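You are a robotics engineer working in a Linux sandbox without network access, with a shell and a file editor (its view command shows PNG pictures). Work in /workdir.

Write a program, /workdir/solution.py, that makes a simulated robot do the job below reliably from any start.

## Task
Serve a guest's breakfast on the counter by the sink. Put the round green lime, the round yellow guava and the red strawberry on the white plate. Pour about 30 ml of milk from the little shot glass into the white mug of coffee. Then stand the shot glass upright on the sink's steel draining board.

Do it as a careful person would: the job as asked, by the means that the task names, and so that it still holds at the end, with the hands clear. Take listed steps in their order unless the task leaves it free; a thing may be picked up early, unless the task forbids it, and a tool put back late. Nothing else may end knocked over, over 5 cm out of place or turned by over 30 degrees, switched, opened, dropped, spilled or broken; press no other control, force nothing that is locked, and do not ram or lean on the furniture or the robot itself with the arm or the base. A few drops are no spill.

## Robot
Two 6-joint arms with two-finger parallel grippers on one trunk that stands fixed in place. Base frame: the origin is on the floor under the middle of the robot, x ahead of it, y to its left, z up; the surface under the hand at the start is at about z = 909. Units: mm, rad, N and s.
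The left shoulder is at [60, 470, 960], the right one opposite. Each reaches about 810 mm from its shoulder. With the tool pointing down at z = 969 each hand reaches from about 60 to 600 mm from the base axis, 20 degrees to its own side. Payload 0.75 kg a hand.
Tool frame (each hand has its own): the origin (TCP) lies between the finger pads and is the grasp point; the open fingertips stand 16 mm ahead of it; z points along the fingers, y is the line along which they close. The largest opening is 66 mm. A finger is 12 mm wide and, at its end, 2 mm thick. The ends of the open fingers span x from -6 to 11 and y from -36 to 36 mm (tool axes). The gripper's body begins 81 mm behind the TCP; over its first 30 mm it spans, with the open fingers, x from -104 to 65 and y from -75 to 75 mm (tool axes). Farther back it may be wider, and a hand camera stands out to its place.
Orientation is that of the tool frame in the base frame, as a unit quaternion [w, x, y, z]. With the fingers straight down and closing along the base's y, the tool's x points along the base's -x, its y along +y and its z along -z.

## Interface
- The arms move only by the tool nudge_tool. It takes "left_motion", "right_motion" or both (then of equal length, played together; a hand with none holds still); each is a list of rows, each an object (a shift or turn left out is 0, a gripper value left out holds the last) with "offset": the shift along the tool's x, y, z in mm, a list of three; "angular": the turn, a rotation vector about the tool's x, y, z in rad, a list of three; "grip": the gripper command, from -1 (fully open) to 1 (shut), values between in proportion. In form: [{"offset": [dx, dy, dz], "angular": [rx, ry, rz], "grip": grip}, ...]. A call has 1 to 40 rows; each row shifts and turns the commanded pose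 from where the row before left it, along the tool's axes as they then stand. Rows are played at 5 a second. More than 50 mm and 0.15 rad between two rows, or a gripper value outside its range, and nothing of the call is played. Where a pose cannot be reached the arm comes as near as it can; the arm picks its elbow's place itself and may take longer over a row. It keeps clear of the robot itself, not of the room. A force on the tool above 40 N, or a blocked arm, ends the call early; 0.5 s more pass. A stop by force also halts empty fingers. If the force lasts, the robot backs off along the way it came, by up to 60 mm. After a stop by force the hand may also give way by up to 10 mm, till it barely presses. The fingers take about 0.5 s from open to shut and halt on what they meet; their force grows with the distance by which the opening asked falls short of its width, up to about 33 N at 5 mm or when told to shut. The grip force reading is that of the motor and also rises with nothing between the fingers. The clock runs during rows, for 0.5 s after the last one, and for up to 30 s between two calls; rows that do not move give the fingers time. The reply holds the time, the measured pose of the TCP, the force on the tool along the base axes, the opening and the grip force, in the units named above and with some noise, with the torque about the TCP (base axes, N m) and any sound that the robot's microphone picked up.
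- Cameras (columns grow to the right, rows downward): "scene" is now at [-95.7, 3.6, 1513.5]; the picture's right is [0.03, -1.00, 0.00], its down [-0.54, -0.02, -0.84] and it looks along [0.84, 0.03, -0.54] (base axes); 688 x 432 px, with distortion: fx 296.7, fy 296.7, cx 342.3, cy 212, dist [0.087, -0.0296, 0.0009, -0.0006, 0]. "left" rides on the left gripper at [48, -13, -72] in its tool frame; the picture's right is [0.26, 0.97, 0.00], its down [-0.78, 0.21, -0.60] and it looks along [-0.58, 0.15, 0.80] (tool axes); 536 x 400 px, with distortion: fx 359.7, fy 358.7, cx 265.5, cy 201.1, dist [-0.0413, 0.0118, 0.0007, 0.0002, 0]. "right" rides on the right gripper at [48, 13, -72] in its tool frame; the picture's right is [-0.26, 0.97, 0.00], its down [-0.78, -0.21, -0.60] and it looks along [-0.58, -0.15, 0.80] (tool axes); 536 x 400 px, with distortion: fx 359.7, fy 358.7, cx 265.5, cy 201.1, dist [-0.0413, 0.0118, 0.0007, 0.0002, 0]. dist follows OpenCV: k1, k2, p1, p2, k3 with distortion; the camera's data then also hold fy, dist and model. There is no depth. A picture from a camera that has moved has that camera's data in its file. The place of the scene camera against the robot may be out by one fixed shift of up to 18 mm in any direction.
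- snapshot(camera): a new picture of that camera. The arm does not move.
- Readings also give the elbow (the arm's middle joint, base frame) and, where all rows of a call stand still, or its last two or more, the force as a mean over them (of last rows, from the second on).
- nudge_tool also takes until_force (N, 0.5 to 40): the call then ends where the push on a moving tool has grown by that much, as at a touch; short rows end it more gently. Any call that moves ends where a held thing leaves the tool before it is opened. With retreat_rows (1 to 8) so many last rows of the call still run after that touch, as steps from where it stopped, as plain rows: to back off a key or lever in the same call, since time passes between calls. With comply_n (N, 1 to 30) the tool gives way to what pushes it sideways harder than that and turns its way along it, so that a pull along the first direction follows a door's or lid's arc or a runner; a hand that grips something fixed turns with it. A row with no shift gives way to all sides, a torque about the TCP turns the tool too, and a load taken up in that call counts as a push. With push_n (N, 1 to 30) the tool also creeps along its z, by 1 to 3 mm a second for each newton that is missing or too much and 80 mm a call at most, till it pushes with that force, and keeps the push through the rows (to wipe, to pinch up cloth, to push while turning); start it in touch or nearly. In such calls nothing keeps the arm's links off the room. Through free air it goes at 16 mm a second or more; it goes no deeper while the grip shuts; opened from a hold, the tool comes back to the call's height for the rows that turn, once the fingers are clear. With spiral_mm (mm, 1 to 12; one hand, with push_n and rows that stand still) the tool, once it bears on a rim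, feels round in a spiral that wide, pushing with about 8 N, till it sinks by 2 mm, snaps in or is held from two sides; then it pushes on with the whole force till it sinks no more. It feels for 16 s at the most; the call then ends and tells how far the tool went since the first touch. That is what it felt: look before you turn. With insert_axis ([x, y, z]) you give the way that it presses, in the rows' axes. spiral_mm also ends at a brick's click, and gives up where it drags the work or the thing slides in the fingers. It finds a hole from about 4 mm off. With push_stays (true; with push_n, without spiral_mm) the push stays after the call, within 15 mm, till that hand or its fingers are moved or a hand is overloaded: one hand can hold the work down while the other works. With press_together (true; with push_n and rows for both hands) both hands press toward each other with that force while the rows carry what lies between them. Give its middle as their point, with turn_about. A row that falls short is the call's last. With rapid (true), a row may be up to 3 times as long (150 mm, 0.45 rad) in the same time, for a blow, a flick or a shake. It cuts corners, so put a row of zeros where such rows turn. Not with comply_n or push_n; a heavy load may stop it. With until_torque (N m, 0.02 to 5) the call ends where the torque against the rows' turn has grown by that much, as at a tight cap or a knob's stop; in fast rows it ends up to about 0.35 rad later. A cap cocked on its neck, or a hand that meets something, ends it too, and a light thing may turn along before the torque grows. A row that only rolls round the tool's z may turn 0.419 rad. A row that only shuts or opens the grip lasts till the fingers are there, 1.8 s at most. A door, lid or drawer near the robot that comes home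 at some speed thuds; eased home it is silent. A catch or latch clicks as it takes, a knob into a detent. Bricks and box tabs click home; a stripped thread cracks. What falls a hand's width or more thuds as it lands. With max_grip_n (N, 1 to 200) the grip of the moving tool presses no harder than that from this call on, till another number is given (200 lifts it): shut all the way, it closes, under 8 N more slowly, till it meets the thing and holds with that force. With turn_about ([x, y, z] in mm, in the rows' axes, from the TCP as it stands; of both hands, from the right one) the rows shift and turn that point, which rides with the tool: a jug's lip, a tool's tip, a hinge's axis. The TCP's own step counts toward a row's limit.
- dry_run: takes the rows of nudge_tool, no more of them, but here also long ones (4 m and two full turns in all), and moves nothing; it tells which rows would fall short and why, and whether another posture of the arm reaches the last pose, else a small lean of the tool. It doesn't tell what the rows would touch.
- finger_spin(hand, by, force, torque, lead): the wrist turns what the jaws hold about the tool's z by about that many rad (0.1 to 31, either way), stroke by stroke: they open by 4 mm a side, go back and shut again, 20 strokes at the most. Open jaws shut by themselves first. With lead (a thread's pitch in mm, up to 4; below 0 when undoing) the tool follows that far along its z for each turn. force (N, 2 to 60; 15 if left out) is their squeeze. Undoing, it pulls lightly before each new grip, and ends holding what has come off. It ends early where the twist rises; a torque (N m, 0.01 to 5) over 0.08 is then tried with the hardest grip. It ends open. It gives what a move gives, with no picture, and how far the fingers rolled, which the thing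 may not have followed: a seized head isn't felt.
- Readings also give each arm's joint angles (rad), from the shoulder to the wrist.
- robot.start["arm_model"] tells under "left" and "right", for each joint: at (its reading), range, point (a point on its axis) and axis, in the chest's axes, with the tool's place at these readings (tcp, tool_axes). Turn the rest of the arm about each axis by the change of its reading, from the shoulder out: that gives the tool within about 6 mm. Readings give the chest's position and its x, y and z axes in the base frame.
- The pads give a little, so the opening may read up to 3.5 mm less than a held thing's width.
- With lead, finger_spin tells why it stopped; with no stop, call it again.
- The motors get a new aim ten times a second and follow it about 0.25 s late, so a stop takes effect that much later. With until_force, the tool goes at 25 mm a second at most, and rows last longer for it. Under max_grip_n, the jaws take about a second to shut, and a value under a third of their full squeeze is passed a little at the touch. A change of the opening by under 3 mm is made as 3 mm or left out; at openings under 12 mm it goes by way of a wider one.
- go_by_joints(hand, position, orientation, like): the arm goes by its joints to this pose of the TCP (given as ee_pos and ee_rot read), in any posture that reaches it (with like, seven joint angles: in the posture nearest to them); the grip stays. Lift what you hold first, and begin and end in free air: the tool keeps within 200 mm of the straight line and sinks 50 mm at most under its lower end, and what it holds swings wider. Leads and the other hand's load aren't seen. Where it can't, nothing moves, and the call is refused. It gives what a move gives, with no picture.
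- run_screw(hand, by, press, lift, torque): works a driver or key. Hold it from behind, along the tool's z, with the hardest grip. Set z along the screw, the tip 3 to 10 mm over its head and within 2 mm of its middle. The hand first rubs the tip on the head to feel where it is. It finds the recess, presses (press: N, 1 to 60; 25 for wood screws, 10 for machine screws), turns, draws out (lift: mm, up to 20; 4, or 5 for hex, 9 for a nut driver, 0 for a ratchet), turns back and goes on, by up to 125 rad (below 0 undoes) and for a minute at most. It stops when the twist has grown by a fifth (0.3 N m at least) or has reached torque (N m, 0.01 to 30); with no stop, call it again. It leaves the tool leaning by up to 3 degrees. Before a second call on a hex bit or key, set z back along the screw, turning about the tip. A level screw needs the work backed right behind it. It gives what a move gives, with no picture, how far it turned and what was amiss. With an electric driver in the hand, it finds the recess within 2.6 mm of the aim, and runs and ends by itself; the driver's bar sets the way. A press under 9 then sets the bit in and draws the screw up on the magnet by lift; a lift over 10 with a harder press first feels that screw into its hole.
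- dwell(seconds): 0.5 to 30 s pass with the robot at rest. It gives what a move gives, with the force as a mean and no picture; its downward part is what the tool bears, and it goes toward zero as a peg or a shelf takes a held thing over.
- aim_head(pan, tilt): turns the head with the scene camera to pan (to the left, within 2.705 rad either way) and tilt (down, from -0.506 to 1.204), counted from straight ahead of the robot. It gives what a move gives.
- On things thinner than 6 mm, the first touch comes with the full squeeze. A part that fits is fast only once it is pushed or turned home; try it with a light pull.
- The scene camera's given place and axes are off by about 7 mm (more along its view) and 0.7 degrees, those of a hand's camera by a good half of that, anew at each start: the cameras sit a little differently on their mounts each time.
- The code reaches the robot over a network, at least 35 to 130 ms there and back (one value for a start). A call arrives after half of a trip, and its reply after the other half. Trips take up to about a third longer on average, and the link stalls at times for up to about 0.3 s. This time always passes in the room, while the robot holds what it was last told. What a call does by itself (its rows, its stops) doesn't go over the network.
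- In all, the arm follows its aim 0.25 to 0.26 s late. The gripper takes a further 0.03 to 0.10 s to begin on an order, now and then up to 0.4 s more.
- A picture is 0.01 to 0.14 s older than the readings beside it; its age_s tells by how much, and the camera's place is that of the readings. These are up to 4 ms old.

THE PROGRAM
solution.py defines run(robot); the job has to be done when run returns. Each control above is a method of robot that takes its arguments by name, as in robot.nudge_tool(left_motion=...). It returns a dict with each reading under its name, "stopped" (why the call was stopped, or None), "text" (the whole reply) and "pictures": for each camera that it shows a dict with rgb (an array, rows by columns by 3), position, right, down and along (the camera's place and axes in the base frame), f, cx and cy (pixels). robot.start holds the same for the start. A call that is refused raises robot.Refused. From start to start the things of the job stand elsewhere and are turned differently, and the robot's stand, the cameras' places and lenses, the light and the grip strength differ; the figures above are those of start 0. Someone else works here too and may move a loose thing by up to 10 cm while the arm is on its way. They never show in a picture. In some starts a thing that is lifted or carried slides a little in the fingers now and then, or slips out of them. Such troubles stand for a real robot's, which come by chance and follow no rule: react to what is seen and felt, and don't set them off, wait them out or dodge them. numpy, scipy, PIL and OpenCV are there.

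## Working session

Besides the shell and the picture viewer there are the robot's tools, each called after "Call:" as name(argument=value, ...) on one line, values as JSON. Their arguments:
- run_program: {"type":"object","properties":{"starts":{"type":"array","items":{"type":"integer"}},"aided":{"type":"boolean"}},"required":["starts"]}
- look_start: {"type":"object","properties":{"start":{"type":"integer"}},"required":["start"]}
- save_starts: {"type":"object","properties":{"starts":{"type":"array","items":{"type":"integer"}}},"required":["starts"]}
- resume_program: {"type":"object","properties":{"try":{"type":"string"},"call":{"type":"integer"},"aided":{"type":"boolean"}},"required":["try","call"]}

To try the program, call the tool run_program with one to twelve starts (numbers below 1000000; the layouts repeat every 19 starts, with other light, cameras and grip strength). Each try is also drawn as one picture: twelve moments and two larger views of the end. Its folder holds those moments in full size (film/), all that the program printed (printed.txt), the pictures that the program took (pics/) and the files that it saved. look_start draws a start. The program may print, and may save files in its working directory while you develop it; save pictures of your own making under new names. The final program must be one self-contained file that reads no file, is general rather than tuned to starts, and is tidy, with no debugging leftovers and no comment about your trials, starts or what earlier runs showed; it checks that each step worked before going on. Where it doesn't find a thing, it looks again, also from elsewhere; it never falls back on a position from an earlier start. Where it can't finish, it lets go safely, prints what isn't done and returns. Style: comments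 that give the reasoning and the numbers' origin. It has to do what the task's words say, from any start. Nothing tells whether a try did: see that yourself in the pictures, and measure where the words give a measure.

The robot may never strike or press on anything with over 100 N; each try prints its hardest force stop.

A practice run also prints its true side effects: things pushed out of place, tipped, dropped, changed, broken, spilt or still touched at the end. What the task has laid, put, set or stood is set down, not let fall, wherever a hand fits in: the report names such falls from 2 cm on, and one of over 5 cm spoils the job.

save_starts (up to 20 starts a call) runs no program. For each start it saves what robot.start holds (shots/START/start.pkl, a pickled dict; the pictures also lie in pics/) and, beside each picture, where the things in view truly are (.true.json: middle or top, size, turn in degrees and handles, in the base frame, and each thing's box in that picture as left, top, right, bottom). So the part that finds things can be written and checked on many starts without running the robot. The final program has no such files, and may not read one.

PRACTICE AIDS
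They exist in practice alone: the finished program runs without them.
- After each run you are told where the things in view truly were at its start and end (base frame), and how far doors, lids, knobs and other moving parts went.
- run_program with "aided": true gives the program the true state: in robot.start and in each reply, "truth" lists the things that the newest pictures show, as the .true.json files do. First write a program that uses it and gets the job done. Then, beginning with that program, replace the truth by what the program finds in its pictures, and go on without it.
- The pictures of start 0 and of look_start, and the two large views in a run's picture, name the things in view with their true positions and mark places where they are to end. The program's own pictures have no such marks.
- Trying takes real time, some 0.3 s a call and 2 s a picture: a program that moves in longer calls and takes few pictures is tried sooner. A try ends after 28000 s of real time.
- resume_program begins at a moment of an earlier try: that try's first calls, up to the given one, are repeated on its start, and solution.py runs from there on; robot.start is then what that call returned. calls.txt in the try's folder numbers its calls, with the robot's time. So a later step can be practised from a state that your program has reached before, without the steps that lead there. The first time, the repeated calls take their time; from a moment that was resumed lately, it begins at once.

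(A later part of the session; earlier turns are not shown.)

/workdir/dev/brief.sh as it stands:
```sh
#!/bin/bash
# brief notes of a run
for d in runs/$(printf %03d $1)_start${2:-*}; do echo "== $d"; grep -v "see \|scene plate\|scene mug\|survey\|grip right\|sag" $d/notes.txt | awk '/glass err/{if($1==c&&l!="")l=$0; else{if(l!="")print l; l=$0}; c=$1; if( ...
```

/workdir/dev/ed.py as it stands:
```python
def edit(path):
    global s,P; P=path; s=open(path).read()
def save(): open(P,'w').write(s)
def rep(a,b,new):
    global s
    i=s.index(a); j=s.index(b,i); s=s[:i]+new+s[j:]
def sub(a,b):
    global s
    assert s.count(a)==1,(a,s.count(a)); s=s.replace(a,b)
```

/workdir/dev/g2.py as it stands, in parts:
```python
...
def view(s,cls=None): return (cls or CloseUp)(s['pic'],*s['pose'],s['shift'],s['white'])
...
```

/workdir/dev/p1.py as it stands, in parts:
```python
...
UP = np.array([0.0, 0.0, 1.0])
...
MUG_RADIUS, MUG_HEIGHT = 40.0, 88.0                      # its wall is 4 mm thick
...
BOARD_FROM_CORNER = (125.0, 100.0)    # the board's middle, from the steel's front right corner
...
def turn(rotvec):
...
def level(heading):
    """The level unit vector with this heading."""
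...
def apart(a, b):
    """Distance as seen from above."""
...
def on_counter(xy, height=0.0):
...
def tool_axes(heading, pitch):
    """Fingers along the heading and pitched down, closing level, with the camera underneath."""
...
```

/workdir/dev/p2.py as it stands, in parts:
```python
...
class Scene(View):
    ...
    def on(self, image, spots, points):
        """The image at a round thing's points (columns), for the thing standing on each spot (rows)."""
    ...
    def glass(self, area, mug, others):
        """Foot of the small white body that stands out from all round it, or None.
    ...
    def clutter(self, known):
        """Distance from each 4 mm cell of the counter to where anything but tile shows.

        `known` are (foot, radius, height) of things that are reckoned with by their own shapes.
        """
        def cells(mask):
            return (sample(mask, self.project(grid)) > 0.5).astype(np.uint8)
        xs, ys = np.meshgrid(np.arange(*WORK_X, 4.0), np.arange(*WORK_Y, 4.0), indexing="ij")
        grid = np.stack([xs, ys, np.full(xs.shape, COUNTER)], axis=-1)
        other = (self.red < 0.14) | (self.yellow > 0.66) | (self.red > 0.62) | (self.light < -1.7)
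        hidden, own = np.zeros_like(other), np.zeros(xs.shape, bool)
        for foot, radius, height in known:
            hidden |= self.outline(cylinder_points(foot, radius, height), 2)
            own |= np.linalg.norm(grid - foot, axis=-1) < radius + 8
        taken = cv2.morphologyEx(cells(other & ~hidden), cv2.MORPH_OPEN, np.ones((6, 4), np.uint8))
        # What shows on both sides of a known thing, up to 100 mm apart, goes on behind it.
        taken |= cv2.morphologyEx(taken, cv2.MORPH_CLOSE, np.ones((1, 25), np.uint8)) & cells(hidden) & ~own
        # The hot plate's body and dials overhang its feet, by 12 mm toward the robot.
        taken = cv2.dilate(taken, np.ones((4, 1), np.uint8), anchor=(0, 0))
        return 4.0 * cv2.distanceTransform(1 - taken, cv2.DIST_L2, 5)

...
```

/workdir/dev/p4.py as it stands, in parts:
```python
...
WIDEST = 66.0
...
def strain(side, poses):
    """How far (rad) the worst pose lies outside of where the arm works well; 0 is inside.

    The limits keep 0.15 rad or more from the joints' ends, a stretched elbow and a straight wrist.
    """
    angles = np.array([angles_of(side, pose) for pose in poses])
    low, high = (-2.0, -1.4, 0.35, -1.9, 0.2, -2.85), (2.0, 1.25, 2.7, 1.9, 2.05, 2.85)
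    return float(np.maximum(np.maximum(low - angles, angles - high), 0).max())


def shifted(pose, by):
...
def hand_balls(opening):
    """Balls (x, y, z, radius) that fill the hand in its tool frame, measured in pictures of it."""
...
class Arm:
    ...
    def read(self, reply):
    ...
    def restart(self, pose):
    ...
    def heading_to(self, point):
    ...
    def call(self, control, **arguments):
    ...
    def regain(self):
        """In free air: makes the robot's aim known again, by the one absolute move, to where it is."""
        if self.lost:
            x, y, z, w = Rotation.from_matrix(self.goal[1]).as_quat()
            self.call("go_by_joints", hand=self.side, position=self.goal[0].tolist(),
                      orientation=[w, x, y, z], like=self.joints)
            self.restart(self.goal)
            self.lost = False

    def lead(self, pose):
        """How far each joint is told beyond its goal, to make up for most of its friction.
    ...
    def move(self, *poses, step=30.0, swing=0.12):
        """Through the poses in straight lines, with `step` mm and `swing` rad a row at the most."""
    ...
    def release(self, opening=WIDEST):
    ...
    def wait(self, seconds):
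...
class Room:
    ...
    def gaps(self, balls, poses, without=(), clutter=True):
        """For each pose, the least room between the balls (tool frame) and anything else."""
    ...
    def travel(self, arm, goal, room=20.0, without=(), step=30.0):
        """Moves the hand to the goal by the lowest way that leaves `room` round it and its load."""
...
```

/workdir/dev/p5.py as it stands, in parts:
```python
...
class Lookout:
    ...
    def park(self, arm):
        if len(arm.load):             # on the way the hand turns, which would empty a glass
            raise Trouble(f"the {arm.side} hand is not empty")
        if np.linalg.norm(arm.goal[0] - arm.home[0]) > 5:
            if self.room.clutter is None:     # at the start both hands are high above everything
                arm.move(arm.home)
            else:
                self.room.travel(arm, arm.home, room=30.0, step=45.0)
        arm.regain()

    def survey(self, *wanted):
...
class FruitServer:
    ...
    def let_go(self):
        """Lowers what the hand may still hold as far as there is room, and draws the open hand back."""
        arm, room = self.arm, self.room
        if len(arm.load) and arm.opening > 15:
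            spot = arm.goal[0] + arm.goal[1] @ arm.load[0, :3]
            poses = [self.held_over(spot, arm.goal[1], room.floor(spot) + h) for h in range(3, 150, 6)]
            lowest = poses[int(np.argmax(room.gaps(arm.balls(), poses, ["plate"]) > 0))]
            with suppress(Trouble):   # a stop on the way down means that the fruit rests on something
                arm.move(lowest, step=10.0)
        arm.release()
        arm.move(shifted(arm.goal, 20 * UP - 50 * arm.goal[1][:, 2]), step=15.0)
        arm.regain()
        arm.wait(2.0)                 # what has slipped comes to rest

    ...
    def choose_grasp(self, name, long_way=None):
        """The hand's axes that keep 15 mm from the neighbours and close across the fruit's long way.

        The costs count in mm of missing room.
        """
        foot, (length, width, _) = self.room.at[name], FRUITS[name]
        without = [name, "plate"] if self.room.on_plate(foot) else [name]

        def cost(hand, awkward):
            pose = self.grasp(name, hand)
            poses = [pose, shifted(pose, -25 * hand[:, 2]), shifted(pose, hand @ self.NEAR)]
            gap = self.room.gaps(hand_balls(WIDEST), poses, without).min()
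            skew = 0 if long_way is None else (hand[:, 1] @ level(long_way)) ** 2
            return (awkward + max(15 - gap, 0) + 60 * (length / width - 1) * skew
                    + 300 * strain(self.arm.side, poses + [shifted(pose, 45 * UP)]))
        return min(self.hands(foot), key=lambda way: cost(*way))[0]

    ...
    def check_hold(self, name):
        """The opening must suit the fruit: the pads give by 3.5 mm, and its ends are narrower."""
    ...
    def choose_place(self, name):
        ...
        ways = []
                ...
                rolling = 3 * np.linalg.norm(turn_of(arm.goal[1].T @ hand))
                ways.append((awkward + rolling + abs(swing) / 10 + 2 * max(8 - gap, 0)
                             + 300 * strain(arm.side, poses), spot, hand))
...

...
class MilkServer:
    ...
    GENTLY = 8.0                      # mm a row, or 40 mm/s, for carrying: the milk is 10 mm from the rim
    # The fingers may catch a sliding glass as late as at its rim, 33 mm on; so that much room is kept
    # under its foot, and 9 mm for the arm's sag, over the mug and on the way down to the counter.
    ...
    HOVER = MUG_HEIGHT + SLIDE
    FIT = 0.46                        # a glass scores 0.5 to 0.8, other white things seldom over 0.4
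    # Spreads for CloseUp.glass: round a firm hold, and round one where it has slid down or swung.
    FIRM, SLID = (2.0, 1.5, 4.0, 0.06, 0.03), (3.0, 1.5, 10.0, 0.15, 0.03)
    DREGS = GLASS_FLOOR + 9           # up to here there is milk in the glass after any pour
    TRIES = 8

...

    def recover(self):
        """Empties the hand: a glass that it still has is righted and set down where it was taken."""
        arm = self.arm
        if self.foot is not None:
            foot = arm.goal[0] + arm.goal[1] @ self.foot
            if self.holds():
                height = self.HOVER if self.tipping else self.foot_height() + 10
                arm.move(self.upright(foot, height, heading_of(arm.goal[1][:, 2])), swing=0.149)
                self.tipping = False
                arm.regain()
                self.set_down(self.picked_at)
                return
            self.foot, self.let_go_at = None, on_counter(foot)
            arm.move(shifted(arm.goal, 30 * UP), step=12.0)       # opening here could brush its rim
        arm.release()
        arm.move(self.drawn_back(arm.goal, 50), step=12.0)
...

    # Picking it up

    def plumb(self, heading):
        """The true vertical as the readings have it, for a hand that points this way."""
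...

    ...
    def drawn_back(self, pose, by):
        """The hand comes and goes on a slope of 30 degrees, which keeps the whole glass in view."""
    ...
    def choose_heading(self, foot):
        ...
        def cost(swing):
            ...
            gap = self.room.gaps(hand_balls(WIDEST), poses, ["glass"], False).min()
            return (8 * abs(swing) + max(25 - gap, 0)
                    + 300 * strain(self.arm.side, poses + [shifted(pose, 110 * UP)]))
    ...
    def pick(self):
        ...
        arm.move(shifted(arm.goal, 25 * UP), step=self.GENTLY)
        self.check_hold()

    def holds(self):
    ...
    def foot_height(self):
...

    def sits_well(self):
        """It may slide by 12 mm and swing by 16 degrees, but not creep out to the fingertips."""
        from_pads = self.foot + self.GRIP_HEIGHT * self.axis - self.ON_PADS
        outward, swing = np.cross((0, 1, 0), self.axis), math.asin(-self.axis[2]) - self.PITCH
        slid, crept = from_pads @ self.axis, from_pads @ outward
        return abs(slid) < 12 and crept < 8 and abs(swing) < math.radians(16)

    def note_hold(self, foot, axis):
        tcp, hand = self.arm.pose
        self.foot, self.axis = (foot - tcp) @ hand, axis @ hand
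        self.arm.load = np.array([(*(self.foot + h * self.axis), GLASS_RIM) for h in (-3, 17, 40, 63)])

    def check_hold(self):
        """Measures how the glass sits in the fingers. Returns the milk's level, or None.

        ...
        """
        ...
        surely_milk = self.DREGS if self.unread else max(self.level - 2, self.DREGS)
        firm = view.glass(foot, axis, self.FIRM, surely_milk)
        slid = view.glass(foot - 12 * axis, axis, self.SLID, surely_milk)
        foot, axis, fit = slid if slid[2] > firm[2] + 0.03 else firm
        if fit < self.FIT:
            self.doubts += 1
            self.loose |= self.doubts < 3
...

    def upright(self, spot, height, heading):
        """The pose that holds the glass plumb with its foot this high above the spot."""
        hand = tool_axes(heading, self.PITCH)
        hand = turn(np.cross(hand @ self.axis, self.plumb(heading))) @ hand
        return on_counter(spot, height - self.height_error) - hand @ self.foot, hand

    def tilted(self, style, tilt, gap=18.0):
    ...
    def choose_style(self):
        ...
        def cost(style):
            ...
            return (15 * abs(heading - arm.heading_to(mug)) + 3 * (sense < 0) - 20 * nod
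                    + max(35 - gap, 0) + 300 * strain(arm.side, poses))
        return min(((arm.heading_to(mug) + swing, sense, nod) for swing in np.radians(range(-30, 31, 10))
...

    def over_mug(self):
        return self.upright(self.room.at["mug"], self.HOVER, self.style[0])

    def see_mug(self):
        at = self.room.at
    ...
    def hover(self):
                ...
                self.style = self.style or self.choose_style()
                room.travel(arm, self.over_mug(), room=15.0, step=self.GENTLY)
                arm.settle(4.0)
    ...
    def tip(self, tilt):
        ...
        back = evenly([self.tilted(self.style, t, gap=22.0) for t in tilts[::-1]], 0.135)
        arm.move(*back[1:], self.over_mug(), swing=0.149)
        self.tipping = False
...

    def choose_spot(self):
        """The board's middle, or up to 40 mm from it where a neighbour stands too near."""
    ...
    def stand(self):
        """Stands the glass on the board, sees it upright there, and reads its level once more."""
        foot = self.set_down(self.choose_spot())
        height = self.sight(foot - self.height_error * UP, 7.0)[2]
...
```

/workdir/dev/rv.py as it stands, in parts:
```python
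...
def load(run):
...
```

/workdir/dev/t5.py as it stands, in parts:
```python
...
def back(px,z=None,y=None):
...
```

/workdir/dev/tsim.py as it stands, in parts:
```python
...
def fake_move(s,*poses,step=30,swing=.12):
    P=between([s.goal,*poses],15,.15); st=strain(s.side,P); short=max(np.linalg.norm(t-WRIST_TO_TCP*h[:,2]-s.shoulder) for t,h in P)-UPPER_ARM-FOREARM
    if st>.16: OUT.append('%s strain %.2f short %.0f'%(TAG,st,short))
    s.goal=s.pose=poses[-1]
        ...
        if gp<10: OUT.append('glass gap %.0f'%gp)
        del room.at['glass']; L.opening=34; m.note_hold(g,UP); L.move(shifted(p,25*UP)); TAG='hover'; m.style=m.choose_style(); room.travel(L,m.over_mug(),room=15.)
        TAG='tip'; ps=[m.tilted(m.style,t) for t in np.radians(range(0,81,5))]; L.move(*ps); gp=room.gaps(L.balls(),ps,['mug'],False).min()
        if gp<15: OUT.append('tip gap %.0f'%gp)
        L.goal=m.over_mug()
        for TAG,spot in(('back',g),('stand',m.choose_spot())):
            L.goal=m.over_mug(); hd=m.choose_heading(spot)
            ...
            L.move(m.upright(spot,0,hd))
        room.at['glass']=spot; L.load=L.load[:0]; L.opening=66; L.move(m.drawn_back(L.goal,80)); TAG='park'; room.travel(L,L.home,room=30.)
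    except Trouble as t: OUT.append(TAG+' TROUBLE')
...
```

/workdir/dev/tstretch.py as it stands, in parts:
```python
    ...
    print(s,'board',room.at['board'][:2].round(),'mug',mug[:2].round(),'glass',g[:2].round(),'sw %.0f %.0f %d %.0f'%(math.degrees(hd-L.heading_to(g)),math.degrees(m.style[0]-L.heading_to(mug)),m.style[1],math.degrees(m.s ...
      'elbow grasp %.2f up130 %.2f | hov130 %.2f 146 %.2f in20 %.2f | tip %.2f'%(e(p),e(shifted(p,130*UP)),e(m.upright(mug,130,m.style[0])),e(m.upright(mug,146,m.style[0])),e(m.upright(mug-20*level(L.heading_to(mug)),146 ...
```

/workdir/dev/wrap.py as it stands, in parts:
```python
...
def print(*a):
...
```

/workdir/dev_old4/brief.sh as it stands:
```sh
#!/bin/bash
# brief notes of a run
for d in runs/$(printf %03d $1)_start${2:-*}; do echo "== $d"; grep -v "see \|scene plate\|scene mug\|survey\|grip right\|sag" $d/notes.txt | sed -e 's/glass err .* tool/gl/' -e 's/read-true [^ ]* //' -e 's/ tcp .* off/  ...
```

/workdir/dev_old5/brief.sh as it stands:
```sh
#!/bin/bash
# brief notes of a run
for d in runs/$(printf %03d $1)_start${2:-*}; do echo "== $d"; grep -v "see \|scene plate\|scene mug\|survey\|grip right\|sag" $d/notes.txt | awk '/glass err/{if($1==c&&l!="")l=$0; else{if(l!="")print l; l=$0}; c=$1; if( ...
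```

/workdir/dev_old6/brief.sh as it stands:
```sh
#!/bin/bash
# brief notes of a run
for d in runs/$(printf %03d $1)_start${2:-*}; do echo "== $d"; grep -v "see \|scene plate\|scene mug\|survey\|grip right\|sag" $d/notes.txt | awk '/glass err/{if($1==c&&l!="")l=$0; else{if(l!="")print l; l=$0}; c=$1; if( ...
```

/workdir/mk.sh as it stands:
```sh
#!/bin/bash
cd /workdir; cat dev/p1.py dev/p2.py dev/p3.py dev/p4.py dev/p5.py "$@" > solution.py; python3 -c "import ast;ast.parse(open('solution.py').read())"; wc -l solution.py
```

View /workdir/pics/a.png

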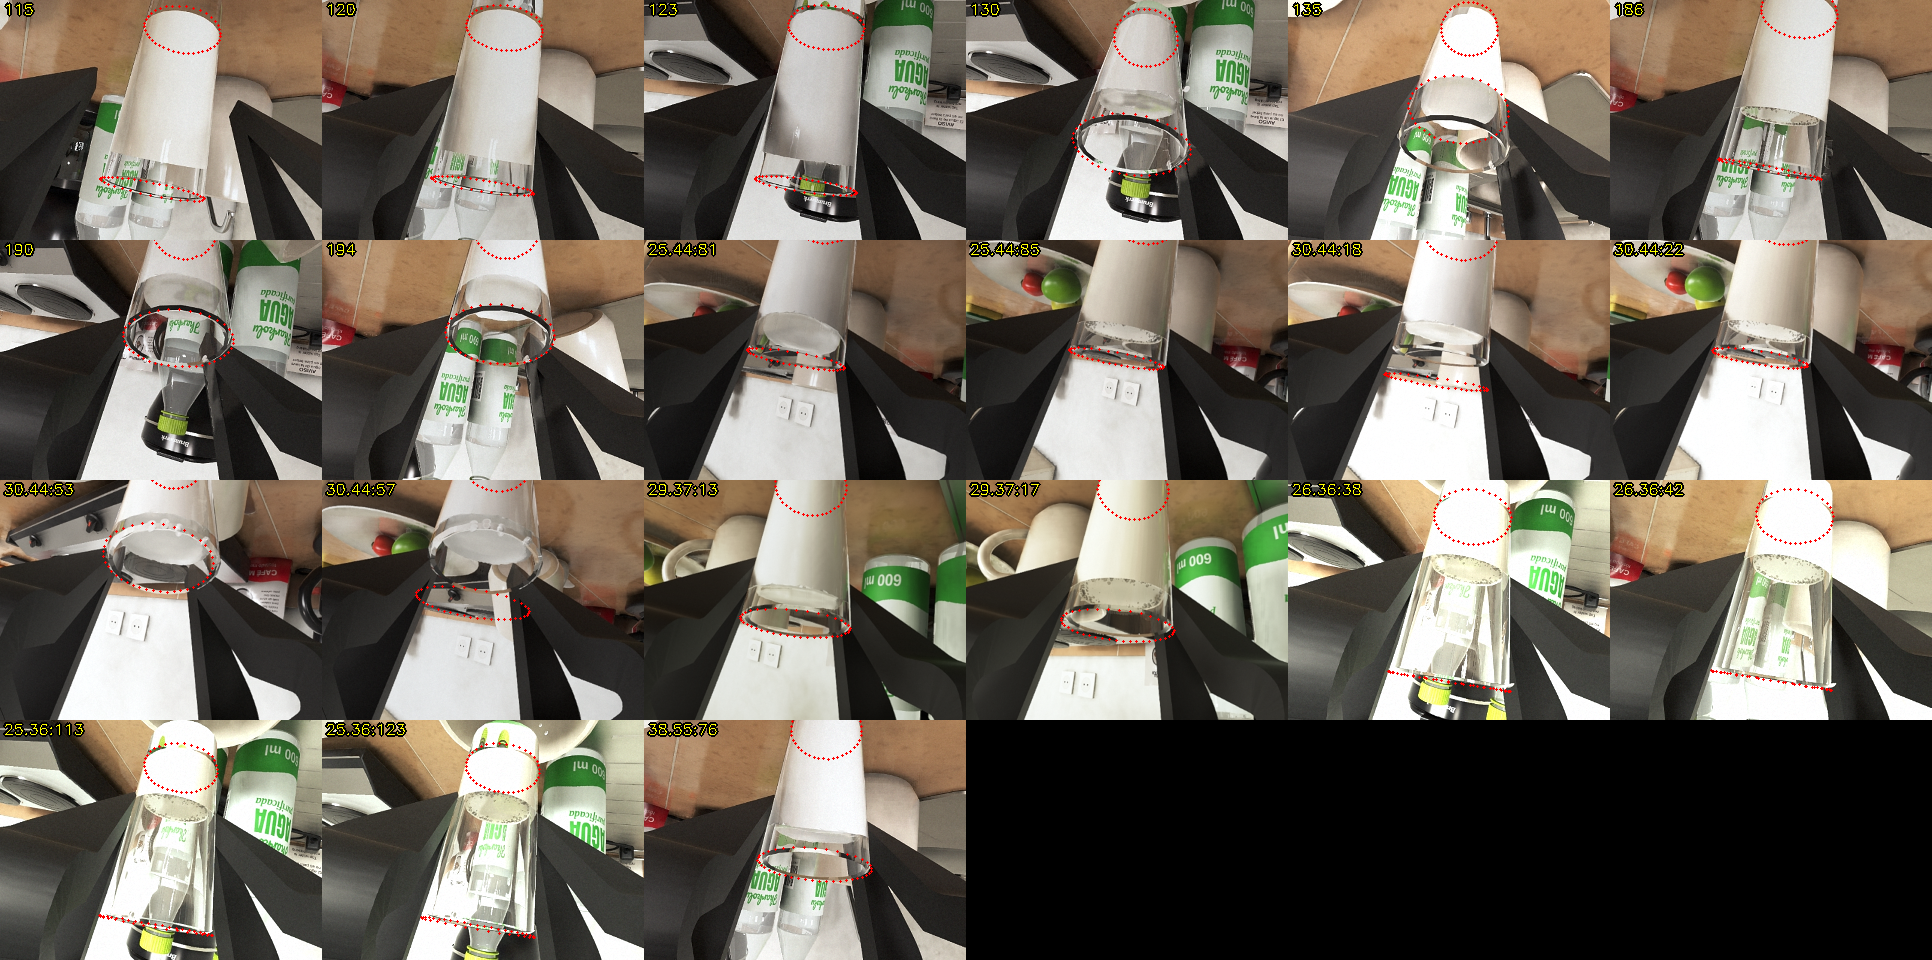

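```bash
cd /workdir && cat > /tmp/e.py <<'EOF'
exec(open('dev/ed.py').read())
edit('dev/p4.py')
sub('''    The limits keep 0.15 rad or more from the joints' ends, a stretched elbow and a straight wrist.
    """''','''    The limits keep 0.15 rad or more from the joints' ends, a stretched elbow and a straight wrist.
    An elbow under 1 rad already counts a little: near 0.6 its friction reads as a force of 30 N.
    """''')
sub('''    return float(np.maximum(np.maximum(low - angles, angles - high), 0).max())
''','''    outside = np.maximum(np.maximum(low - angles, angles - high), 0).max()
    return float(outside + 0.1 * max(1.0 - angles[:, 2].min(), 0))


def crowding(gap, wanted):
    """The cost of having less room than wanted, in mm: slight at first and steep near a touch."""
    return 2 * max(wanted - gap, 0) ** 2 / wanted
''')
sub('''        """In free air: makes the robot's aim known again, by the one absolute move, to where it is."""
        if self.lost:
            x, y, z, w = Rotation.from_matrix(self.goal[1]).as_quat()
            self.call("go_by_joints", hand=self.side, position=self.goal[0].tolist(),
                      orientation=[w, x, y, z], like=self.joints)
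            self.restart(self.goal)
            self.lost = False
''','''        """In free air: makes the robot's aim known again, by the one absolute move, to where it is."""
        if self.lost:
            x, y, z, w = Rotation.from_matrix(self.goal[1]).as_quat()
            with suppress(Trouble):   # else the aim stays some mm off, which `settle` makes up for
                self.call("go_by_joints", hand=self.side, position=self.goal[0].tolist(),
                          orientation=[w, x, y, z], like=self.joints)
                self.restart(self.goal)
                self.lost = False
''')
save()
edit('dev/p5.py')
sub('''        arm.regain()
        arm.wait(2.0)''','''        arm.wait(2.0)''')
sub("keep 15 mm from the neighbours and close across","keep 20 mm from the neighbours and close across")
sub("awkward + max(15 - gap, 0) + 60","awkward + crowding(gap, 20) + 60")
sub("abs(swing) / 10 + 2 * max(8 - gap, 0)","abs(swing) / 10 + 2 * crowding(gap, 8)")
rep("    # The fingers may catch a sliding glass","    FIT = 0.46",'''    # The fingers may catch a sliding glass as late as by their tips at its rim, 42 mm on. So much room
    # is kept under its foot on the way down, and over the mug 16 mm more, for the arm's sag and error.
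    SLIDE = 42.0
    HOVER = MUG_HEIGHT + SLIDE + 16
''')
sub("(3.0, 1.5, 10.0, 0.15, 0.03)","(4.0, 1.5, 10.0, 0.2, 0.03)")
rep("    def recover(self):","    # Picking it up",'''    def recover(self):
        """Empties the hand: a glass that it still has is set down about where it was taken."""
        arm, tipping, self.tipping = self.arm, self.tipping, False
        if self.foot is not None:
            if self.holds():
                if tipping:
                    arm.move(self.over_mug(self.style[0]), swing=0.149)
                self.set_down(self.picked_at)
                return
            self.foot, self.let_go_at = None, on_counter(arm.goal[0] + arm.goal[1] @ self.foot)
            arm.move(shifted(arm.goal, 30 * UP), step=12.0)       # opening here could brush its rim
        arm.release()
        arm.move(self.drawn_back(arm.goal, 50), step=12.0)

''')
sub("8 * abs(swing) + max(25 - gap, 0)","8 * abs(swing) + crowding(gap, 25)")
rep("    def sits_well(self):","    def note_hold",'''    def sits_well(self):
        """It may slide by 10 mm and swing by 16 degrees, but not creep out to the fingertips.

        A hand that steepens to right the glass loses reach, so by a far mug 7 degrees are the limit.
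        """
        from_pads = self.foot + self.GRIP_HEIGHT * self.axis - self.ON_PADS
        slid, crept = from_pads @ self.axis, from_pads @ np.cross((0, 1, 0), self.axis)
        swing = math.degrees(math.asin(-self.axis[2]) - self.PITCH)
        far = strain(self.arm.side, [self.over_mug(self.arm.heading_to(self.room.at["mug"]))]) > 0.04
        return abs(slid) < 10 and crept < 8 and -16 < swing < (7 if far else 16)

''')
rep("        firm = view.glass(foot, axis","        if fit < self.FIT:\n            self.doubts",'''        best = view.glass(foot, axis, self.FIRM, surely_milk)
        swung = turn(-0.17 * hand[:, 1])          # as it slides, its foot swings away from the wrist
        for slide in (12, 28):
            slid = view.glass(tcp + swung @ (foot - tcp - slide * axis), swung @ axis, self.SLID, surely_milk)
            best = slid if slid[2] > best[2] + 0.03 else best
        foot, axis, fit = best
''')
sub('''    def upright(self, spot, height, heading):
        """The pose that holds the glass plumb with its foot this high above the spot."""
        hand = tool_axes(heading, self.PITCH)
        hand = turn(np.cross(hand @ self.axis, self.plumb(heading))) @ hand
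        return on_counter(spot, height - self.height_error) - hand @ self.foot, hand
''','''    def upright(self, spot, height, heading, share=1.0):
        """The pose that holds the glass plumb with its foot this high above the spot.

        `share` is how much of its swing in the fingers the hand makes up for.
        """
        hand = tool_axes(heading, self.PITCH)
        hand = turn(share * np.cross(hand @ self.axis, self.plumb(heading))) @ hand
        return on_counter(spot, height - self.height_error) - hand @ self.foot, hand

    def over_mug(self, heading):
        """The glass waits over the mug's near side, which spares the arm 30 mm of reach."""
        return self.upright(self.room.at["mug"] - 30 * level(heading), self.HOVER, heading)
''')
sub("                    + max(35 - gap, 0) + 300 * strain(arm.side, poses))","                    + crowding(gap, 35) + 300 * strain(arm.side, [self.over_mug(heading), *poses]))")
sub('''    def over_mug(self):
        return self.upright(self.room.at["mug"], self.HOVER, self.style[0])

''','')
sub("room.travel(arm, self.over_mug(), room=15.0","room.travel(arm, self.over_mug(self.style[0]), room=15.0")
sub("arm.move(*back[1:], self.over_mug(), swing","arm.move(*back[1:], self.over_mug(self.style[0]), swing")
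rep("    def choose_spot(self):","        self.check_hold()\n        height = self.SLIDE if",'''    def choose_spot(self, near):
        """A spot up to 40 mm from this one and a heading, with 30 mm of room and in easy reach."""
        arm = self.arm
        balls = np.vstack([hand_balls(WIDEST), arm.load])
        # No nearer to the counter's front edge than the sink's steel comes, or than the spot asked for.
        front = min(self.room.at["board"][0] - BOARD_FROM_CORNER[0], near[0])
        spots = [near + (x, y, 0) for x in (0, -40, 40) for y in (0, -25, 25) if near[0] + x >= front]

        def cost(spot, heading):
            pose = self.upright(spot, 0.0, heading)
            poses = [self.drawn_back(pose, by) for by in (0, 40, 80)]
            gap = self.room.gaps(balls, poses, clutter=False).min()
            return (apart(spot, near) / 4 + 8 * abs(heading - arm.heading_to(spot)) + crowding(gap, 30)
                    + 300 * strain(arm.side, poses + [shifted(pose, self.SLIDE * UP)]))
        return min(((spot, arm.heading_to(spot) + swing) for spot in spots
                    for swing in np.radians(range(-80, 81, 10))), key=lambda way: cost(*way))

    def set_down(self, near):
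        """Lowers the glass near this spot, lets go and draws back. Returns where its foot stands."""
        arm, room = self.arm, self.room
        spot, heading = self.choose_spot(near)
        # Across first and then straight down, which clears the mug even if it has just been moved.
        # Up there, a glass that has swung is righted only as far as the arm reaches.
        above = [self.upright(spot, max(self.foot_height(), self.SLIDE), heading, share)
                 for share in (1.0, 0.75, 0.5, 0.25, 0.0)]
        across = next((pose for pose in above if strain(arm.side, [pose]) < 0.04), above[-1])
        for pose in (across, self.upright(spot, self.SLIDE, heading)):
            room.travel(arm, pose, room=15.0, step=2 * self.GENTLY)
''')
sub("foot = self.set_down(self.choose_spot())",'foot = self.set_down(self.room.at["board"])')
save()
EOF
python3 /tmp/e.py && ./mk.sh && awk 'length>106{print FILENAME": "FNR}' dev/p[1-5].py && sed -i 's/e(m.upright(mug-20\*level(L.heading_to(mug)),146,m.style\[0\]))/e(m.over_mug(m.style[0]))/' dev/tstretch.py && python3 dev/tstretch.py | sed 's/board.*sw/sw/'
```

```text
1700 solution.py
dev/p2.py: 260
dev/p5.py: 528
0 sw 0 10 -1 -5 elbow grasp 1.82 up130 1.50 | hov130 0.80 146 0.72 in20 0.92 | tip 0.93
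1 sw 0 0 1 5 elbow grasp 1.86 up130 1.54 | hov130 1.26 146 1.21 in20 1.34 | tip 1.21
2 sw 0 0 1 5 elbow grasp 1.87 up130 1.56 | hov130 1.03 146 0.97 in20 1.13 | tip 0.95
3 sw 0 0 -1 5 elbow grasp 2.20 up130 1.85 | hov130 1.32 146 1.27 in20 1.39 | tip 1.27
4 sw 0 0 1 -5 elbow grasp 1.69 up130 1.38 | hov130 0.92 146 0.86 in20 1.04 | tip 1.04
5 sw 0 0 1 5 elbow grasp 1.78 up130 1.47 | hov130 1.12 146 1.07 in20 1.21 | tip 1.06
6 sw 0 0 1 -5 elbow grasp 1.48 up130 1.15 | hov130 0.17 146 0.00 in20 0.52 | tip 0.49
7 sw -10 0 1 5 elbow grasp 1.94 up130 1.61 | hov130 1.53 146 1.48 in20 1.58 | tip 1.50
8 sw 0 0 1 -5 elbow grasp 1.21 up130 0.84 | hov130 0.63 146 0.53 in20 0.79 | tip 0.79
9 sw 0 0 1 5 elbow grasp 1.92 up130 1.60 | hov130 1.14 146 1.08 in20 1.23 | tip 1.07
10 sw 0 0 1 5 elbow grasp 1.83 up130 1.52 | hov130 1.33 146 1.28 in20 1.40 | tip 1.28
11 sw 0 0 1 -5 elbow grasp 1.90 up130 1.58 | hov130 0.93 146 0.86 in20 1.04 | tip 1.05
12 sw 0 0 -1 -5 elbow grasp 1.69 up130 1.38 | hov130 0.77 146 0.70 in20 0.91 | tip 0.91
13 sw -20 0 1 -5 elbow grasp 1.28 up130 0.93 | hov130 0.74 146 0.66 in20 0.88 | tip 0.88
14 sw -10 0 1 5 elbow grasp 1.14 up130 0.75 | hov130 1.15 146 1.09 in20 1.24 | tip 1.08
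15 sw 20 0 -1 5 elbow grasp 1.73 up130 1.41 | hov130 1.39 146 1.34 in20 1.46 | tip 1.35
16 sw 0 0 1 -5 elbow grasp 1.33 up130 0.98 | hov130 0.91 146 0.84 in20 1.02 | tip 1.03
17 sw 30 0 -1 5 elbow grasp 1.30 up130 0.94 | hov130 1.14 146 1.08 in20 1.22 | tip 1.07
18 sw 0 10 1 5 elbow grasp 1.83 up130 1.51 | hov130 0.95 146 0.89 in20 1.06 | tip 0.89
```

```bash
cd /workdir && cat > /tmp/e.py <<'EOF'
exec(open('dev/ed.py').read())
edit('dev/p2.py')
sub('''        taken |= cv2.morphologyEx(taken, cv2.MORPH_CLOSE, np.ones((1, 25), np.uint8)) & cells(hidden) & ~own
''','''        bridged = cv2.morphologyEx(taken, cv2.MORPH_CLOSE, np.ones((1, 25), np.uint8))
        taken |= bridged & cells(hidden) & ~own
''')
save()
edit('dev/p5.py')
sub('''            slid = view.glass(tcp + swung @ (foot - tcp - slide * axis), swung @ axis, self.SLID, surely_milk)
''','''            lower = tcp + swung @ (foot - slide * axis - tcp)
            slid = view.glass(lower, swung @ axis, self.SLID, surely_milk)
''')
save()
edit('dev/tsim.py')
sub("room.travel(L,m.over_mug(),room=15.)","room.travel(L,m.over_mug(m.style[0]),room=15.)")
rep("        L.goal=m.over_mug()\n","        room.at['glass']=spot;",'''        gm=room.gaps(hand_balls(34),ps,['plate'],False).min()
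        if gm<15: OUT.append('hand-mug gap %.0f'%gm)
        f0,a0=m.foot,m.axis
        for TAG,near,sl,sw in(('back',g,0,0),('back slid',g,30,20),('back swung',g,10,28),('stand swung',room.at['board'],10,28),('stand',room.at['board'],0,0)):
            m.foot,m.axis=f0,a0; L.goal=L.pose=m.over_mug(m.style[0]); Rw=turn((0,-math.radians(sw),0)); t,H=L.pose; m.note_hold(t+H@Rw@(f0-sl*a0),H@Rw@a0)
            spot,hd=m.choose_spot(near); above=[m.upright(spot,max(m.foot_height(),m.SLIDE),hd,sh) for sh in(1,.75,.5,.25,0)]
            ac=next((p for p in above if strain('left',[p])<.04),above[-1])
            for p in(ac,m.upright(spot,m.SLIDE,hd)): room.travel(L,p,room=15.)
            L.move(m.upright(spot,0,hd)); gp=room.gaps(np.vstack([hand_balls(66),L.load]),[L.goal],clutter=False)[0]
            if gp<15: OUT.append(TAG+' gap %.0f'%gp)
''')
sub("if st>.16:","if st>.06:")
sub("'%s strain %.2f short %.0f'%(TAG,st,short)","'%s st %.2f sh %.0f'%(TAG,st,short)")
save()
EOF
python3 /tmp/e.py && ./mk.sh && time python3 dev/tsim.py 1 0
```

```text
1702 solution.py
17  ['guava place st 0.06 sh -9', 'strawberry place st 0.06 sh -10']
real	0m33.947s
user	0m34.043s
sys	0m0.396s
```

```bash
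cd /workdir && nproc; for s in 1 2 3; do (python3 dev/tsim.py $s 100 > /tmp/ts$s.txt 2>&1 &) ; done; sleep 100; cut -c1-260 /tmp/ts[123].txt
```

```text
2
14 mug [91. -8.] ['glass gap 8']
17 mug [-41.  55.] ['guava place st 0.06 sh -9', 'strawberry place st 0.06 sh -10']
17 guava [-59.  -3.] ['guava place st 0.06 sh -9', 'strawberry place st 0.06 sh -10']
18 mug [83.  3.] ['tip st 0.12 sh -16', 'tip gap 11', 'hand-mug gap 11', 'stand swung st 0.27 sh -2']
14 mug [14. 76.] ['glass gap -12', 'back st 0.45 sh 8', 'back st 0.45 sh 1', 'back gap 4', 'back slid gap 11', 'back swung st 0.45 sh 94', 'back swung st 0.45 sh 91', 'back swung st 0.45 sh 69', 'back swung gap 7']
17 lime [ 28. -54.] ['guava place st 0.06 sh -9', 'strawberry place st 0.06 sh -10']
```

```bash
cd /workdir && ./mk.sh dev/wrap.py
```

```text
1776 solution.py
```

Call:
run_program(starts=[55,59,44,46], aided=true)

```text
start 55: the program ran to its end; ended at 145 s after 112 calls; force stops 0; side effects: none; picture: runs/039_start55/film.png
truly, at the start (base frame, mm): strawberry middle [556.0, -436.0, 937.0], turned -57.0 degrees; side plate top [531.0, -60.0, 931.0], turned 180.0 degrees; guava middle [568.0, -276.0, 946.0], turned 44.0 degrees; lime middle [490.0, -340.0, 944.0], turned 161.0 degrees; shot glass middle [500.0, 100.0, 963.0], turned -8.0 degrees; coffee mug middle [554.0, 215.0, 967.0], turned 92.0 degrees; draining board top [610.0, 335.0, 923.0], turned -90.0 degrees; sponge middle [550.0, -590.0, 939.0]; large plate dial middle [672.0, -365.0, 974.0], turned to 0.0 degrees (shut 0.0, open 240.0); hot plate plug middle [680.0, -546.0, 940.0], turned 104.0 degrees
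truly, at the end (base frame, mm): strawberry middle [506.0, -30.0, 945.0], turned 31.0 degrees; side plate top [531.0, -60.0, 931.0], turned 179.0 degrees; guava middle [557.0, -73.0, 954.0], turned 31.0 degrees; lime middle [483.0, -72.0, 952.0], turned -91.0 degrees; shot glass middle [598.0, 332.0, 963.0], turned -60.0 degrees; coffee mug middle [554.0, 215.0, 967.0], turned 92.0 degrees; draining board top [610.0, 335.0, 923.0], turned -90.0 degrees; sponge middle [550.0, -590.0, 939.0]; large plate dial middle [672.0, -365.0, 974.0], turned to 0.0 degrees (shut 0.0, open 240.0); hot plate plug middle [680.0, -546.0, 940.0], turned 104.0 degrees
truly, parts that move: large plate dial turns from 0 (shut) to 240 (open) degrees: 0 at the start, 0 to 0 on the way, 0 at the end; small plate dial turns from 0 (shut) to 240 (open) degrees: 0 at the start, 0 to 0 on the way, 0 at the end; coffee maker lid turns from 0 (shut) to 88 (open) degrees: -0 at the start, -0 to -0 on the way, -0 at the end; tap spout turns from -60 (shut) to 45 (open) degrees: 0 at the start, 0 to 0 on the way, 0 at the end; cold tap turns from 0 (shut) to 120 (open) degrees: 0 at the start, 0 to 0 on the way, 0 at the end
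Breakfast is served, with 32 ml of milk in the coffee.

start 59: the program ran to its end; ended at 150 s after 117 calls; force stops 0; side effects: none; picture: runs/039_start59/film.png
truly, at the start (base frame, mm): strawberry middle [358.0, -430.0, 937.0], turned 17.0 degrees; side plate top [390.0, -150.0, 931.0], turned -90.0 degrees; guava middle [452.0, -381.0, 946.0], turned 106.0 degrees; lime middle [336.0, -358.0, 944.0], turned -40.0 degrees; shot glass middle [320.0, 84.0, 963.0], turned 0.0 degrees; coffee mug middle [443.0, 50.0, 967.0], turned 104.0 degrees; draining board top [460.0, 285.0, 923.0], turned -90.0 degrees; side plate middle [390.0, -150.0, 935.0], turned -90.0 degrees; small plate dial middle [522.0, -205.0, 974.0], turned to 0.0 degrees (shut 0.0, open 240.0); lid middle [555.0, 197.0, 1158.0], turned -115.0 degrees; water bottle middle [555.0, 197.0, 1043.0], turned -115.0 degrees; large plate dial middle [522.0, -415.0, 974.0], turned to 0.0 degrees (shut 0.0, open 240.0); lid middle [562.0, 122.0, 1158.0], turned -85.0 degrees; tap spout middle [737.0, 546.0, 1097.0], turned to 0.0 degrees (shut -60.0, open 45.0)
truly, at the end (base frame, mm): strawberry middle [364.0, -156.0, 945.0], turned 26.0 degrees; side plate top [390.0, -150.0, 931.0], turned -90.0 degrees; guava middle [404.0, -185.0, 954.0], turned 151.0 degrees; lime middle [392.0, -121.0, 952.0], turned -30.0 degrees; shot glass middle [451.0, 290.0, 963.0], turned 34.0 degrees; coffee mug middle [443.0, 50.0, 967.0], turned 104.0 degrees; draining board top [460.0, 285.0, 923.0], turned -90.0 degrees; large plate dial middle [522.0, -415.0, 974.0], turned to 0.0 degrees (shut 0.0, open 240.0); sponge middle [400.0, -640.0, 939.0]; hot plate plug middle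 [530.0, -597.0, 940.0], turned 104.0 degrees; lid middle [555.0, 197.0, 1158.0], turned -115.0 degrees; small plate dial middle [522.0, -205.0, 974.0], turned to 0.0 degrees (shut 0.0, open 240.0); water bottle middle [555.0, 197.0, 1043.0], turned -115.0 degrees; side plate middle [390.0, -150.0, 935.0], turned -90.0 degrees; lid middle [562.0, 122.0, 1158.0], turned -85.0 degrees; hot plate middle [640.0, -300.0, 957.0], turned -90.0 degrees
truly, parts that move: small plate dial turns from 0 (shut) to 240 (open) degrees: 0 at the start, 0 to 0 on the way, 0 at the end; large plate dial turns from 0 (shut) to 240 (open) degrees: 0 at the start, 0 to 0 on the way, 0 at the end; tap spout turns from -60 (shut) to 45 (open) degrees: 0 at the start, 0 to 0 on the way, 0 at the end; coffee maker lid turns from 0 (shut) to 88 (open) degrees: -0 at the start, -0 to -0 on the way, -0 at the end
Breakfast is served, with 32 ml of milk in the coffee.

start 44: the program ran to its end; ended at 158 s after 115 calls; force stops 0; side effects: none; picture: runs/039_start44/film.png
truly, at the start (base frame, mm): strawberry middle [449.0, -466.0, 937.0], turned 76.0 degrees; side plate top [440.0, -200.0, 931.0], turned -90.0 degrees; guava middle [455.0, -370.0, 946.0], turned -88.0 degrees; lime middle [383.0, -389.0, 944.0], turned 27.0 degrees; shot glass middle [383.0, 10.0, 963.0], turned -47.0 degrees; coffee mug middle [511.0, -47.0, 967.0], turned 1.0 degrees; draining board top [510.0, 235.0, 923.0], turned -90.0 degrees; side plate middle [440.0, -200.0, 935.0], turned -90.0 degrees; small plate dial middle [572.0, -255.0, 974.0], turned to 0.0 degrees (shut 0.0, open 240.0); large plate dial middle [572.0, -465.0, 974.0], turned to 0.0 degrees (shut 0.0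, open 240.0); lid middle [605.0, 147.0, 1158.0], turned -115.0 degrees
truly, at the end (base frame, mm): strawberry middle [417.0, -216.0, 945.0], turned 51.0 degrees; side plate top [440.0, -200.0, 931.0], turned -90.0 degrees; guava middle [472.0, -214.0, 954.0], turned -86.0 degrees; lime middle [435.0, -163.0, 952.0], turned 38.0 degrees; shot glass middle [515.0, 233.0, 963.0], turned -13.0 degrees; coffee mug middle [510.0, -47.0, 967.0], turned 1.0 degrees; draining board top [510.0, 235.0, 923.0], turned -90.0 degrees; large plate dial middle [572.0, -465.0, 974.0], turned to 0.0 degrees (shut 0.0, open 240.0); sponge middle [450.0, -690.0, 939.0]; side plate middle [440.0, -200.0, 935.0], turned -90.0 degrees; small plate dial middle [572.0, -255.0, 974.0], turned to 0.0 degrees (shut 0.0, open 240.0); hot plate plug middle [580.0, -647.0, 940.0], turned 104.0 degrees; lid middle [605.0, 147.0, 1158.0], turned -115.0 degrees
truly, parts that move: small plate dial turns from 0 (shut) to 240 (open) degrees: 0 at the start, 0 to 0 on the way, 0 at the end; large plate dial turns from 0 (shut) to 240 (open) degrees: 0 at the start, 0 to 0 on the way, 0 at the end; coffee maker lid turns from 0 (shut) to 88 (open) degrees: -0 at the start, -0 to -0 on the way, -0 at the end; tap spout turns from -60 (shut) to 45 (open) degrees: 0 at the start, 0 to 0 on the way, 0 at the end
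Breakfast is served, with 31 ml of milk in the coffee.

start 46: the program ran to its end; ended at 149 s after 107 calls; force stops 0; side effects: none; picture: runs/039_start46/film.png
truly, at the start (base frame, mm): strawberry middle [477.0, -478.0, 937.0], turned -69.0 degrees; side plate top [533.0, -112.0, 931.0], turned 4.0 degrees; guava middle [609.0, -328.0, 946.0], turned -125.0 degrees; lime middle [495.0, -280.0, 944.0], turned -14.0 degrees; shot glass middle [594.0, 164.0, 963.0], turned -51.0 degrees; coffee mug middle [567.0, 54.0, 967.0], turned 6.0 degrees; draining board top [610.0, 335.0, 923.0], turned -90.0 degrees; side plate middle [533.0, -112.0, 935.0], turned 4.0 degrees
truly, at the end (base frame, mm): strawberry middle [502.0, -109.0, 945.0], turned 29.0 degrees; side plate top [532.0, -111.0, 931.0], turned 4.0 degrees; guava middle [549.0, -133.0, 954.0], turned -60.0 degrees; lime middle [521.0, -72.0, 952.0], turned 63.0 degrees; shot glass middle [609.0, 339.0, 963.0], turned -34.0 degrees; coffee mug middle [567.0, 54.0, 967.0], turned 6.0 degrees; draining board top [610.0, 335.0, 923.0], turned -90.0 degrees; sponge middle [550.0, -590.0, 939.0]; large plate dial middle [672.0, -365.0, 974.0], turned to 0.0 degrees (shut 0.0, open 240.0); hot plate plug middle [680.0, -547.0, 940.0], turned 104.0 degrees
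truly, parts that move: large plate dial turns from 0 (shut) to 240 (open) degrees: 0 at the start, 0 to 0 on the way, 0 at the end; small plate dial turns from 0 (shut) to 240 (open) degrees: 0 at the start, 0 to 0 on the way, 0 at the end; coffee maker lid turns from 0 (shut) to 88 (open) degrees: -0 at the start, -0 to -0 on the way, -0 at the end; tap spout turns from -60 (shut) to 45 (open) degrees: 0 at the start, 0 to 0 on the way, 0 at the end
Breakfast is served, with 29 ml of milk in the coffee.
```

```bash
cd /workdir && W=125 dev/brief.sh 39 | grep -v "grip left"; cat > dev/fmax.py <<'EOF'
import pickle,glob,sys,numpy as np
for d in sorted(glob.glob(f'runs/{int(sys.argv[1]):03d}_*')):
    L=pickle.load(open(d+'/log.pkl','rb'))[0]
    print(d[5:],[(s,int(max(np.linalg.norm(e['out'][s+'_ft_force']) for e in L if s+'_ft_force' in e['out']))) for s in('left','right')])
EOF
python3 dev/fmax.py 39
```

```text
== runs/039_start44
 63 gl o+105 y-5 h-66 sw-1-1 fit 0.70 tilt 0 level 68.75
 65 gl o+46 y+1 h-19 sw-1+0 fit 0.73 tilt 0 level 68.5
 70 gl o-1 y+0 h+4 sw+2-0 fit 0.77 tilt 0 level 69.25
 74 gl o-3 y+1 h+3 sw+2+1 fit 0.73 | o-2 y+1 h-8 sw+2+1 fit 0.56 tilt 0 level 69.75
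 79 gl o-4 y+1 h-6 sw+2+0 fit 0.56 | o-4 y+1 h-6 sw+2+0 fit 0.56 tilt 2 level 70.5
 83 LIP along 0.6 across -1.3 up 29.3 tilt read 73.3 true 74
 85 tip -49.7 1 -5.0 tilt 73.5 mug err [4.0,3.2]
 86 gl o-9 y+1 h+4 sw+6-1 fit 0.71 | o-6 y+1 h-36 sw+21+1 fit 0.42 tilt 2 level 34.75
 93 gl o-9 y+1 h+3 sw+6-0 fit 0.74 | o-6 y+1 h-17 sw+6-0 fit 0.50 tilt 3 level 34.0
 97 LIP along 2.6 across -1.8 up 17.2 tilt read 74.7 true 77
 99 tip -49.7 1 -5.0 tilt 75.6 mug err [5.0,3.2]
100 gl o-11 y+1 h+4 sw+6-0 fit 0.71 | o-7 y+1 h-19 sw+6-0 fit 0.46 tilt 1 level 28.0
103 gl o-10 y+0 h+4 sw+7-0 fit 0.70 | o-7 y+2 h-46 sw+17-1 fit 0.42 tilt 2 level 27.75
112 gl o+61 y-3 h-36 sw+8+1 fit 0.68 tilt 0 level 27.25
115 PRINT Breakfast is served, with 31 ml of milk in the coffee.
== runs/039_start46
 73 gl o+115 y+2 h-59 sw+3-3 fit 0.70 tilt 0 level 68.75
 75 gl o+44 y-1 h-28 sw-0-0 fit 0.71 tilt 0 level 69.5
 78 gl o-2 y+1 h+0 sw+0-0 fit 0.59 tilt 0 level 69.25
 82 gl o-3 y+1 h+2 sw+2+0 fit 0.65 | o-2 y+1 h+2 sw-0+1 fit 0.60 tilt 0 level 70.0
 85 gl o-3 y+1 h+1 sw+2-0 fit 0.66 | o-3 y+1 h+0 sw+1+0 fit 0.64 tilt 2 level 69.5
 89 LIP along 1.2 across -2.5 up 25.9 tilt read 72.5 true 75
 91 tip -40.9 1 -5.0 tilt 73.1 mug err [-0.7,-4.0]
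 92 gl o-4 y+1 h-0 sw+2-0 fit 0.67 | o+0 y+2 h-28 sw+3-0 fit 0.46 tilt 3 level 31.25
 95 gl o-3 y+0 h+1 sw+2+1 fit 0.65 | o-1 y+1 h-45 sw+16-0 fit 0.44 tilt 2 level 31.0
104 gl o+64 y-3 h-39 sw+3+2 fit 0.66 tilt 0 level 31.75
107 PRINT Breakfast is served, with 29 ml of milk in the coffee.
== runs/039_start55
 77 gl o+105 y-14 h-58 sw+3-3 fit 0.83 tilt 0 level 68.5
 79 gl o+42 y+3 h-28 sw+1-1 fit 0.81 tilt 0 level 69.5
 82 gl o-1 y+2 h+1 sw+1-1 fit 0.74 tilt 0 level 69.5
 86 gl o-3 y+0 h-0 sw+0-1 fit 0.81 | o-2 y+1 h-10 sw-1-1 fit 0.56 tilt 1 level 70.5
 88 gl o-3 y-0 h-0 sw+1-1 fit 0.77 | o-3 y-0 h-0 sw+1-1 fit 0.77 tilt 1 level 69.5
 92 LIP along 10.9 across 6.0 up 30.9 tilt read 72.5 true 77
 94 tip -29.3 -1 5.0 tilt 73.0 mug err [-9.0,1.1]
 95 gl o-5 y-1 h-0 sw+1-1 fit 0.84 | o-5 y-0 h-0 sw+0+0 fit 0.73 tilt 2 level 28.0
 98 gl o-5 y-1 h-1 sw-2-0 fit 0.76 | o-6 y-0 h-0 sw+0-3 fit 0.47 tilt 3 level 27.75
109 gl o+64 y-2 h-38 sw-6-1 fit 0.78 tilt 0 level 27.25
112 PRINT Breakfast is served, with 32 ml of milk in the coffee.
== runs/039_start59
 74 gl o+115 y-7 h-60 sw-0-5 fit 0.75 tilt 0 level 68.75
 76 gl o+44 y-6 h-22 sw+0-0 fit 0.76 tilt 0 level 68.5
 78 gl o-0 y-1 h+1 sw+0-0 fit 0.69 tilt 0 level 68.75
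 82 gl o-2 y+0 h+1 sw+3+0 fit 0.67 | o-1 y+0 h-9 sw+4-0 fit 0.58 tilt 0 level 70.0
 85 gl o-3 y+1 h+1 sw+3-0 fit 0.71 | o-1 y+1 h-9 sw+3-0 fit 0.62 tilt 3 level 69.75
 89 LIP along 4.7 across -8.9 up 25.0 tilt read 72.5 true 72
 91 tip -48.9 1 -5.0 tilt 73.5 mug err [-4.9,-0.7]
 92 gl o-3 y+1 h+0 sw+3-0 fit 0.70 | o+1 y+2 h-27 sw+11-1 fit 0.40 tilt 3 level 37.5
 94 gl o-3 y+0 h+0 sw+3-0 fit 0.69 | o-1 y+1 h-13 sw+4-0 fit 0.46 tilt 3 level 37.5
 98 LIP along 6.5 across -7.3 up 21.9 tilt read 77.7 true 78
100 tip -48.9 1 -5.0 tilt 78.3 mug err [-4.9,-0.7]
101 gl o-4 y+0 h+0 sw+3-0 fit 0.66 | o-4 y+1 h+2 sw+5-2 fit 0.57 tilt 3 level 26.75
104 gl o-3 y+1 h-1 sw+2-0 fit 0.60 | o-3 y+1 h-0 sw+3-0 fit 0.57 tilt 3 level 27.5
114 gl o+67 y-1 h-39 sw+4-0 fit 0.65 tilt 0 level 27.0
117 PRINT Breakfast is served, with 32 ml of milk in the coffee.
039_start44 [('left', 34), ('right', 21)]
039_start46 [('left', 28), ('right', 25)]
039_start55 [('left', 23), ('right', 33)]
039_start59 [('left', 15), ('right', 23)]
```

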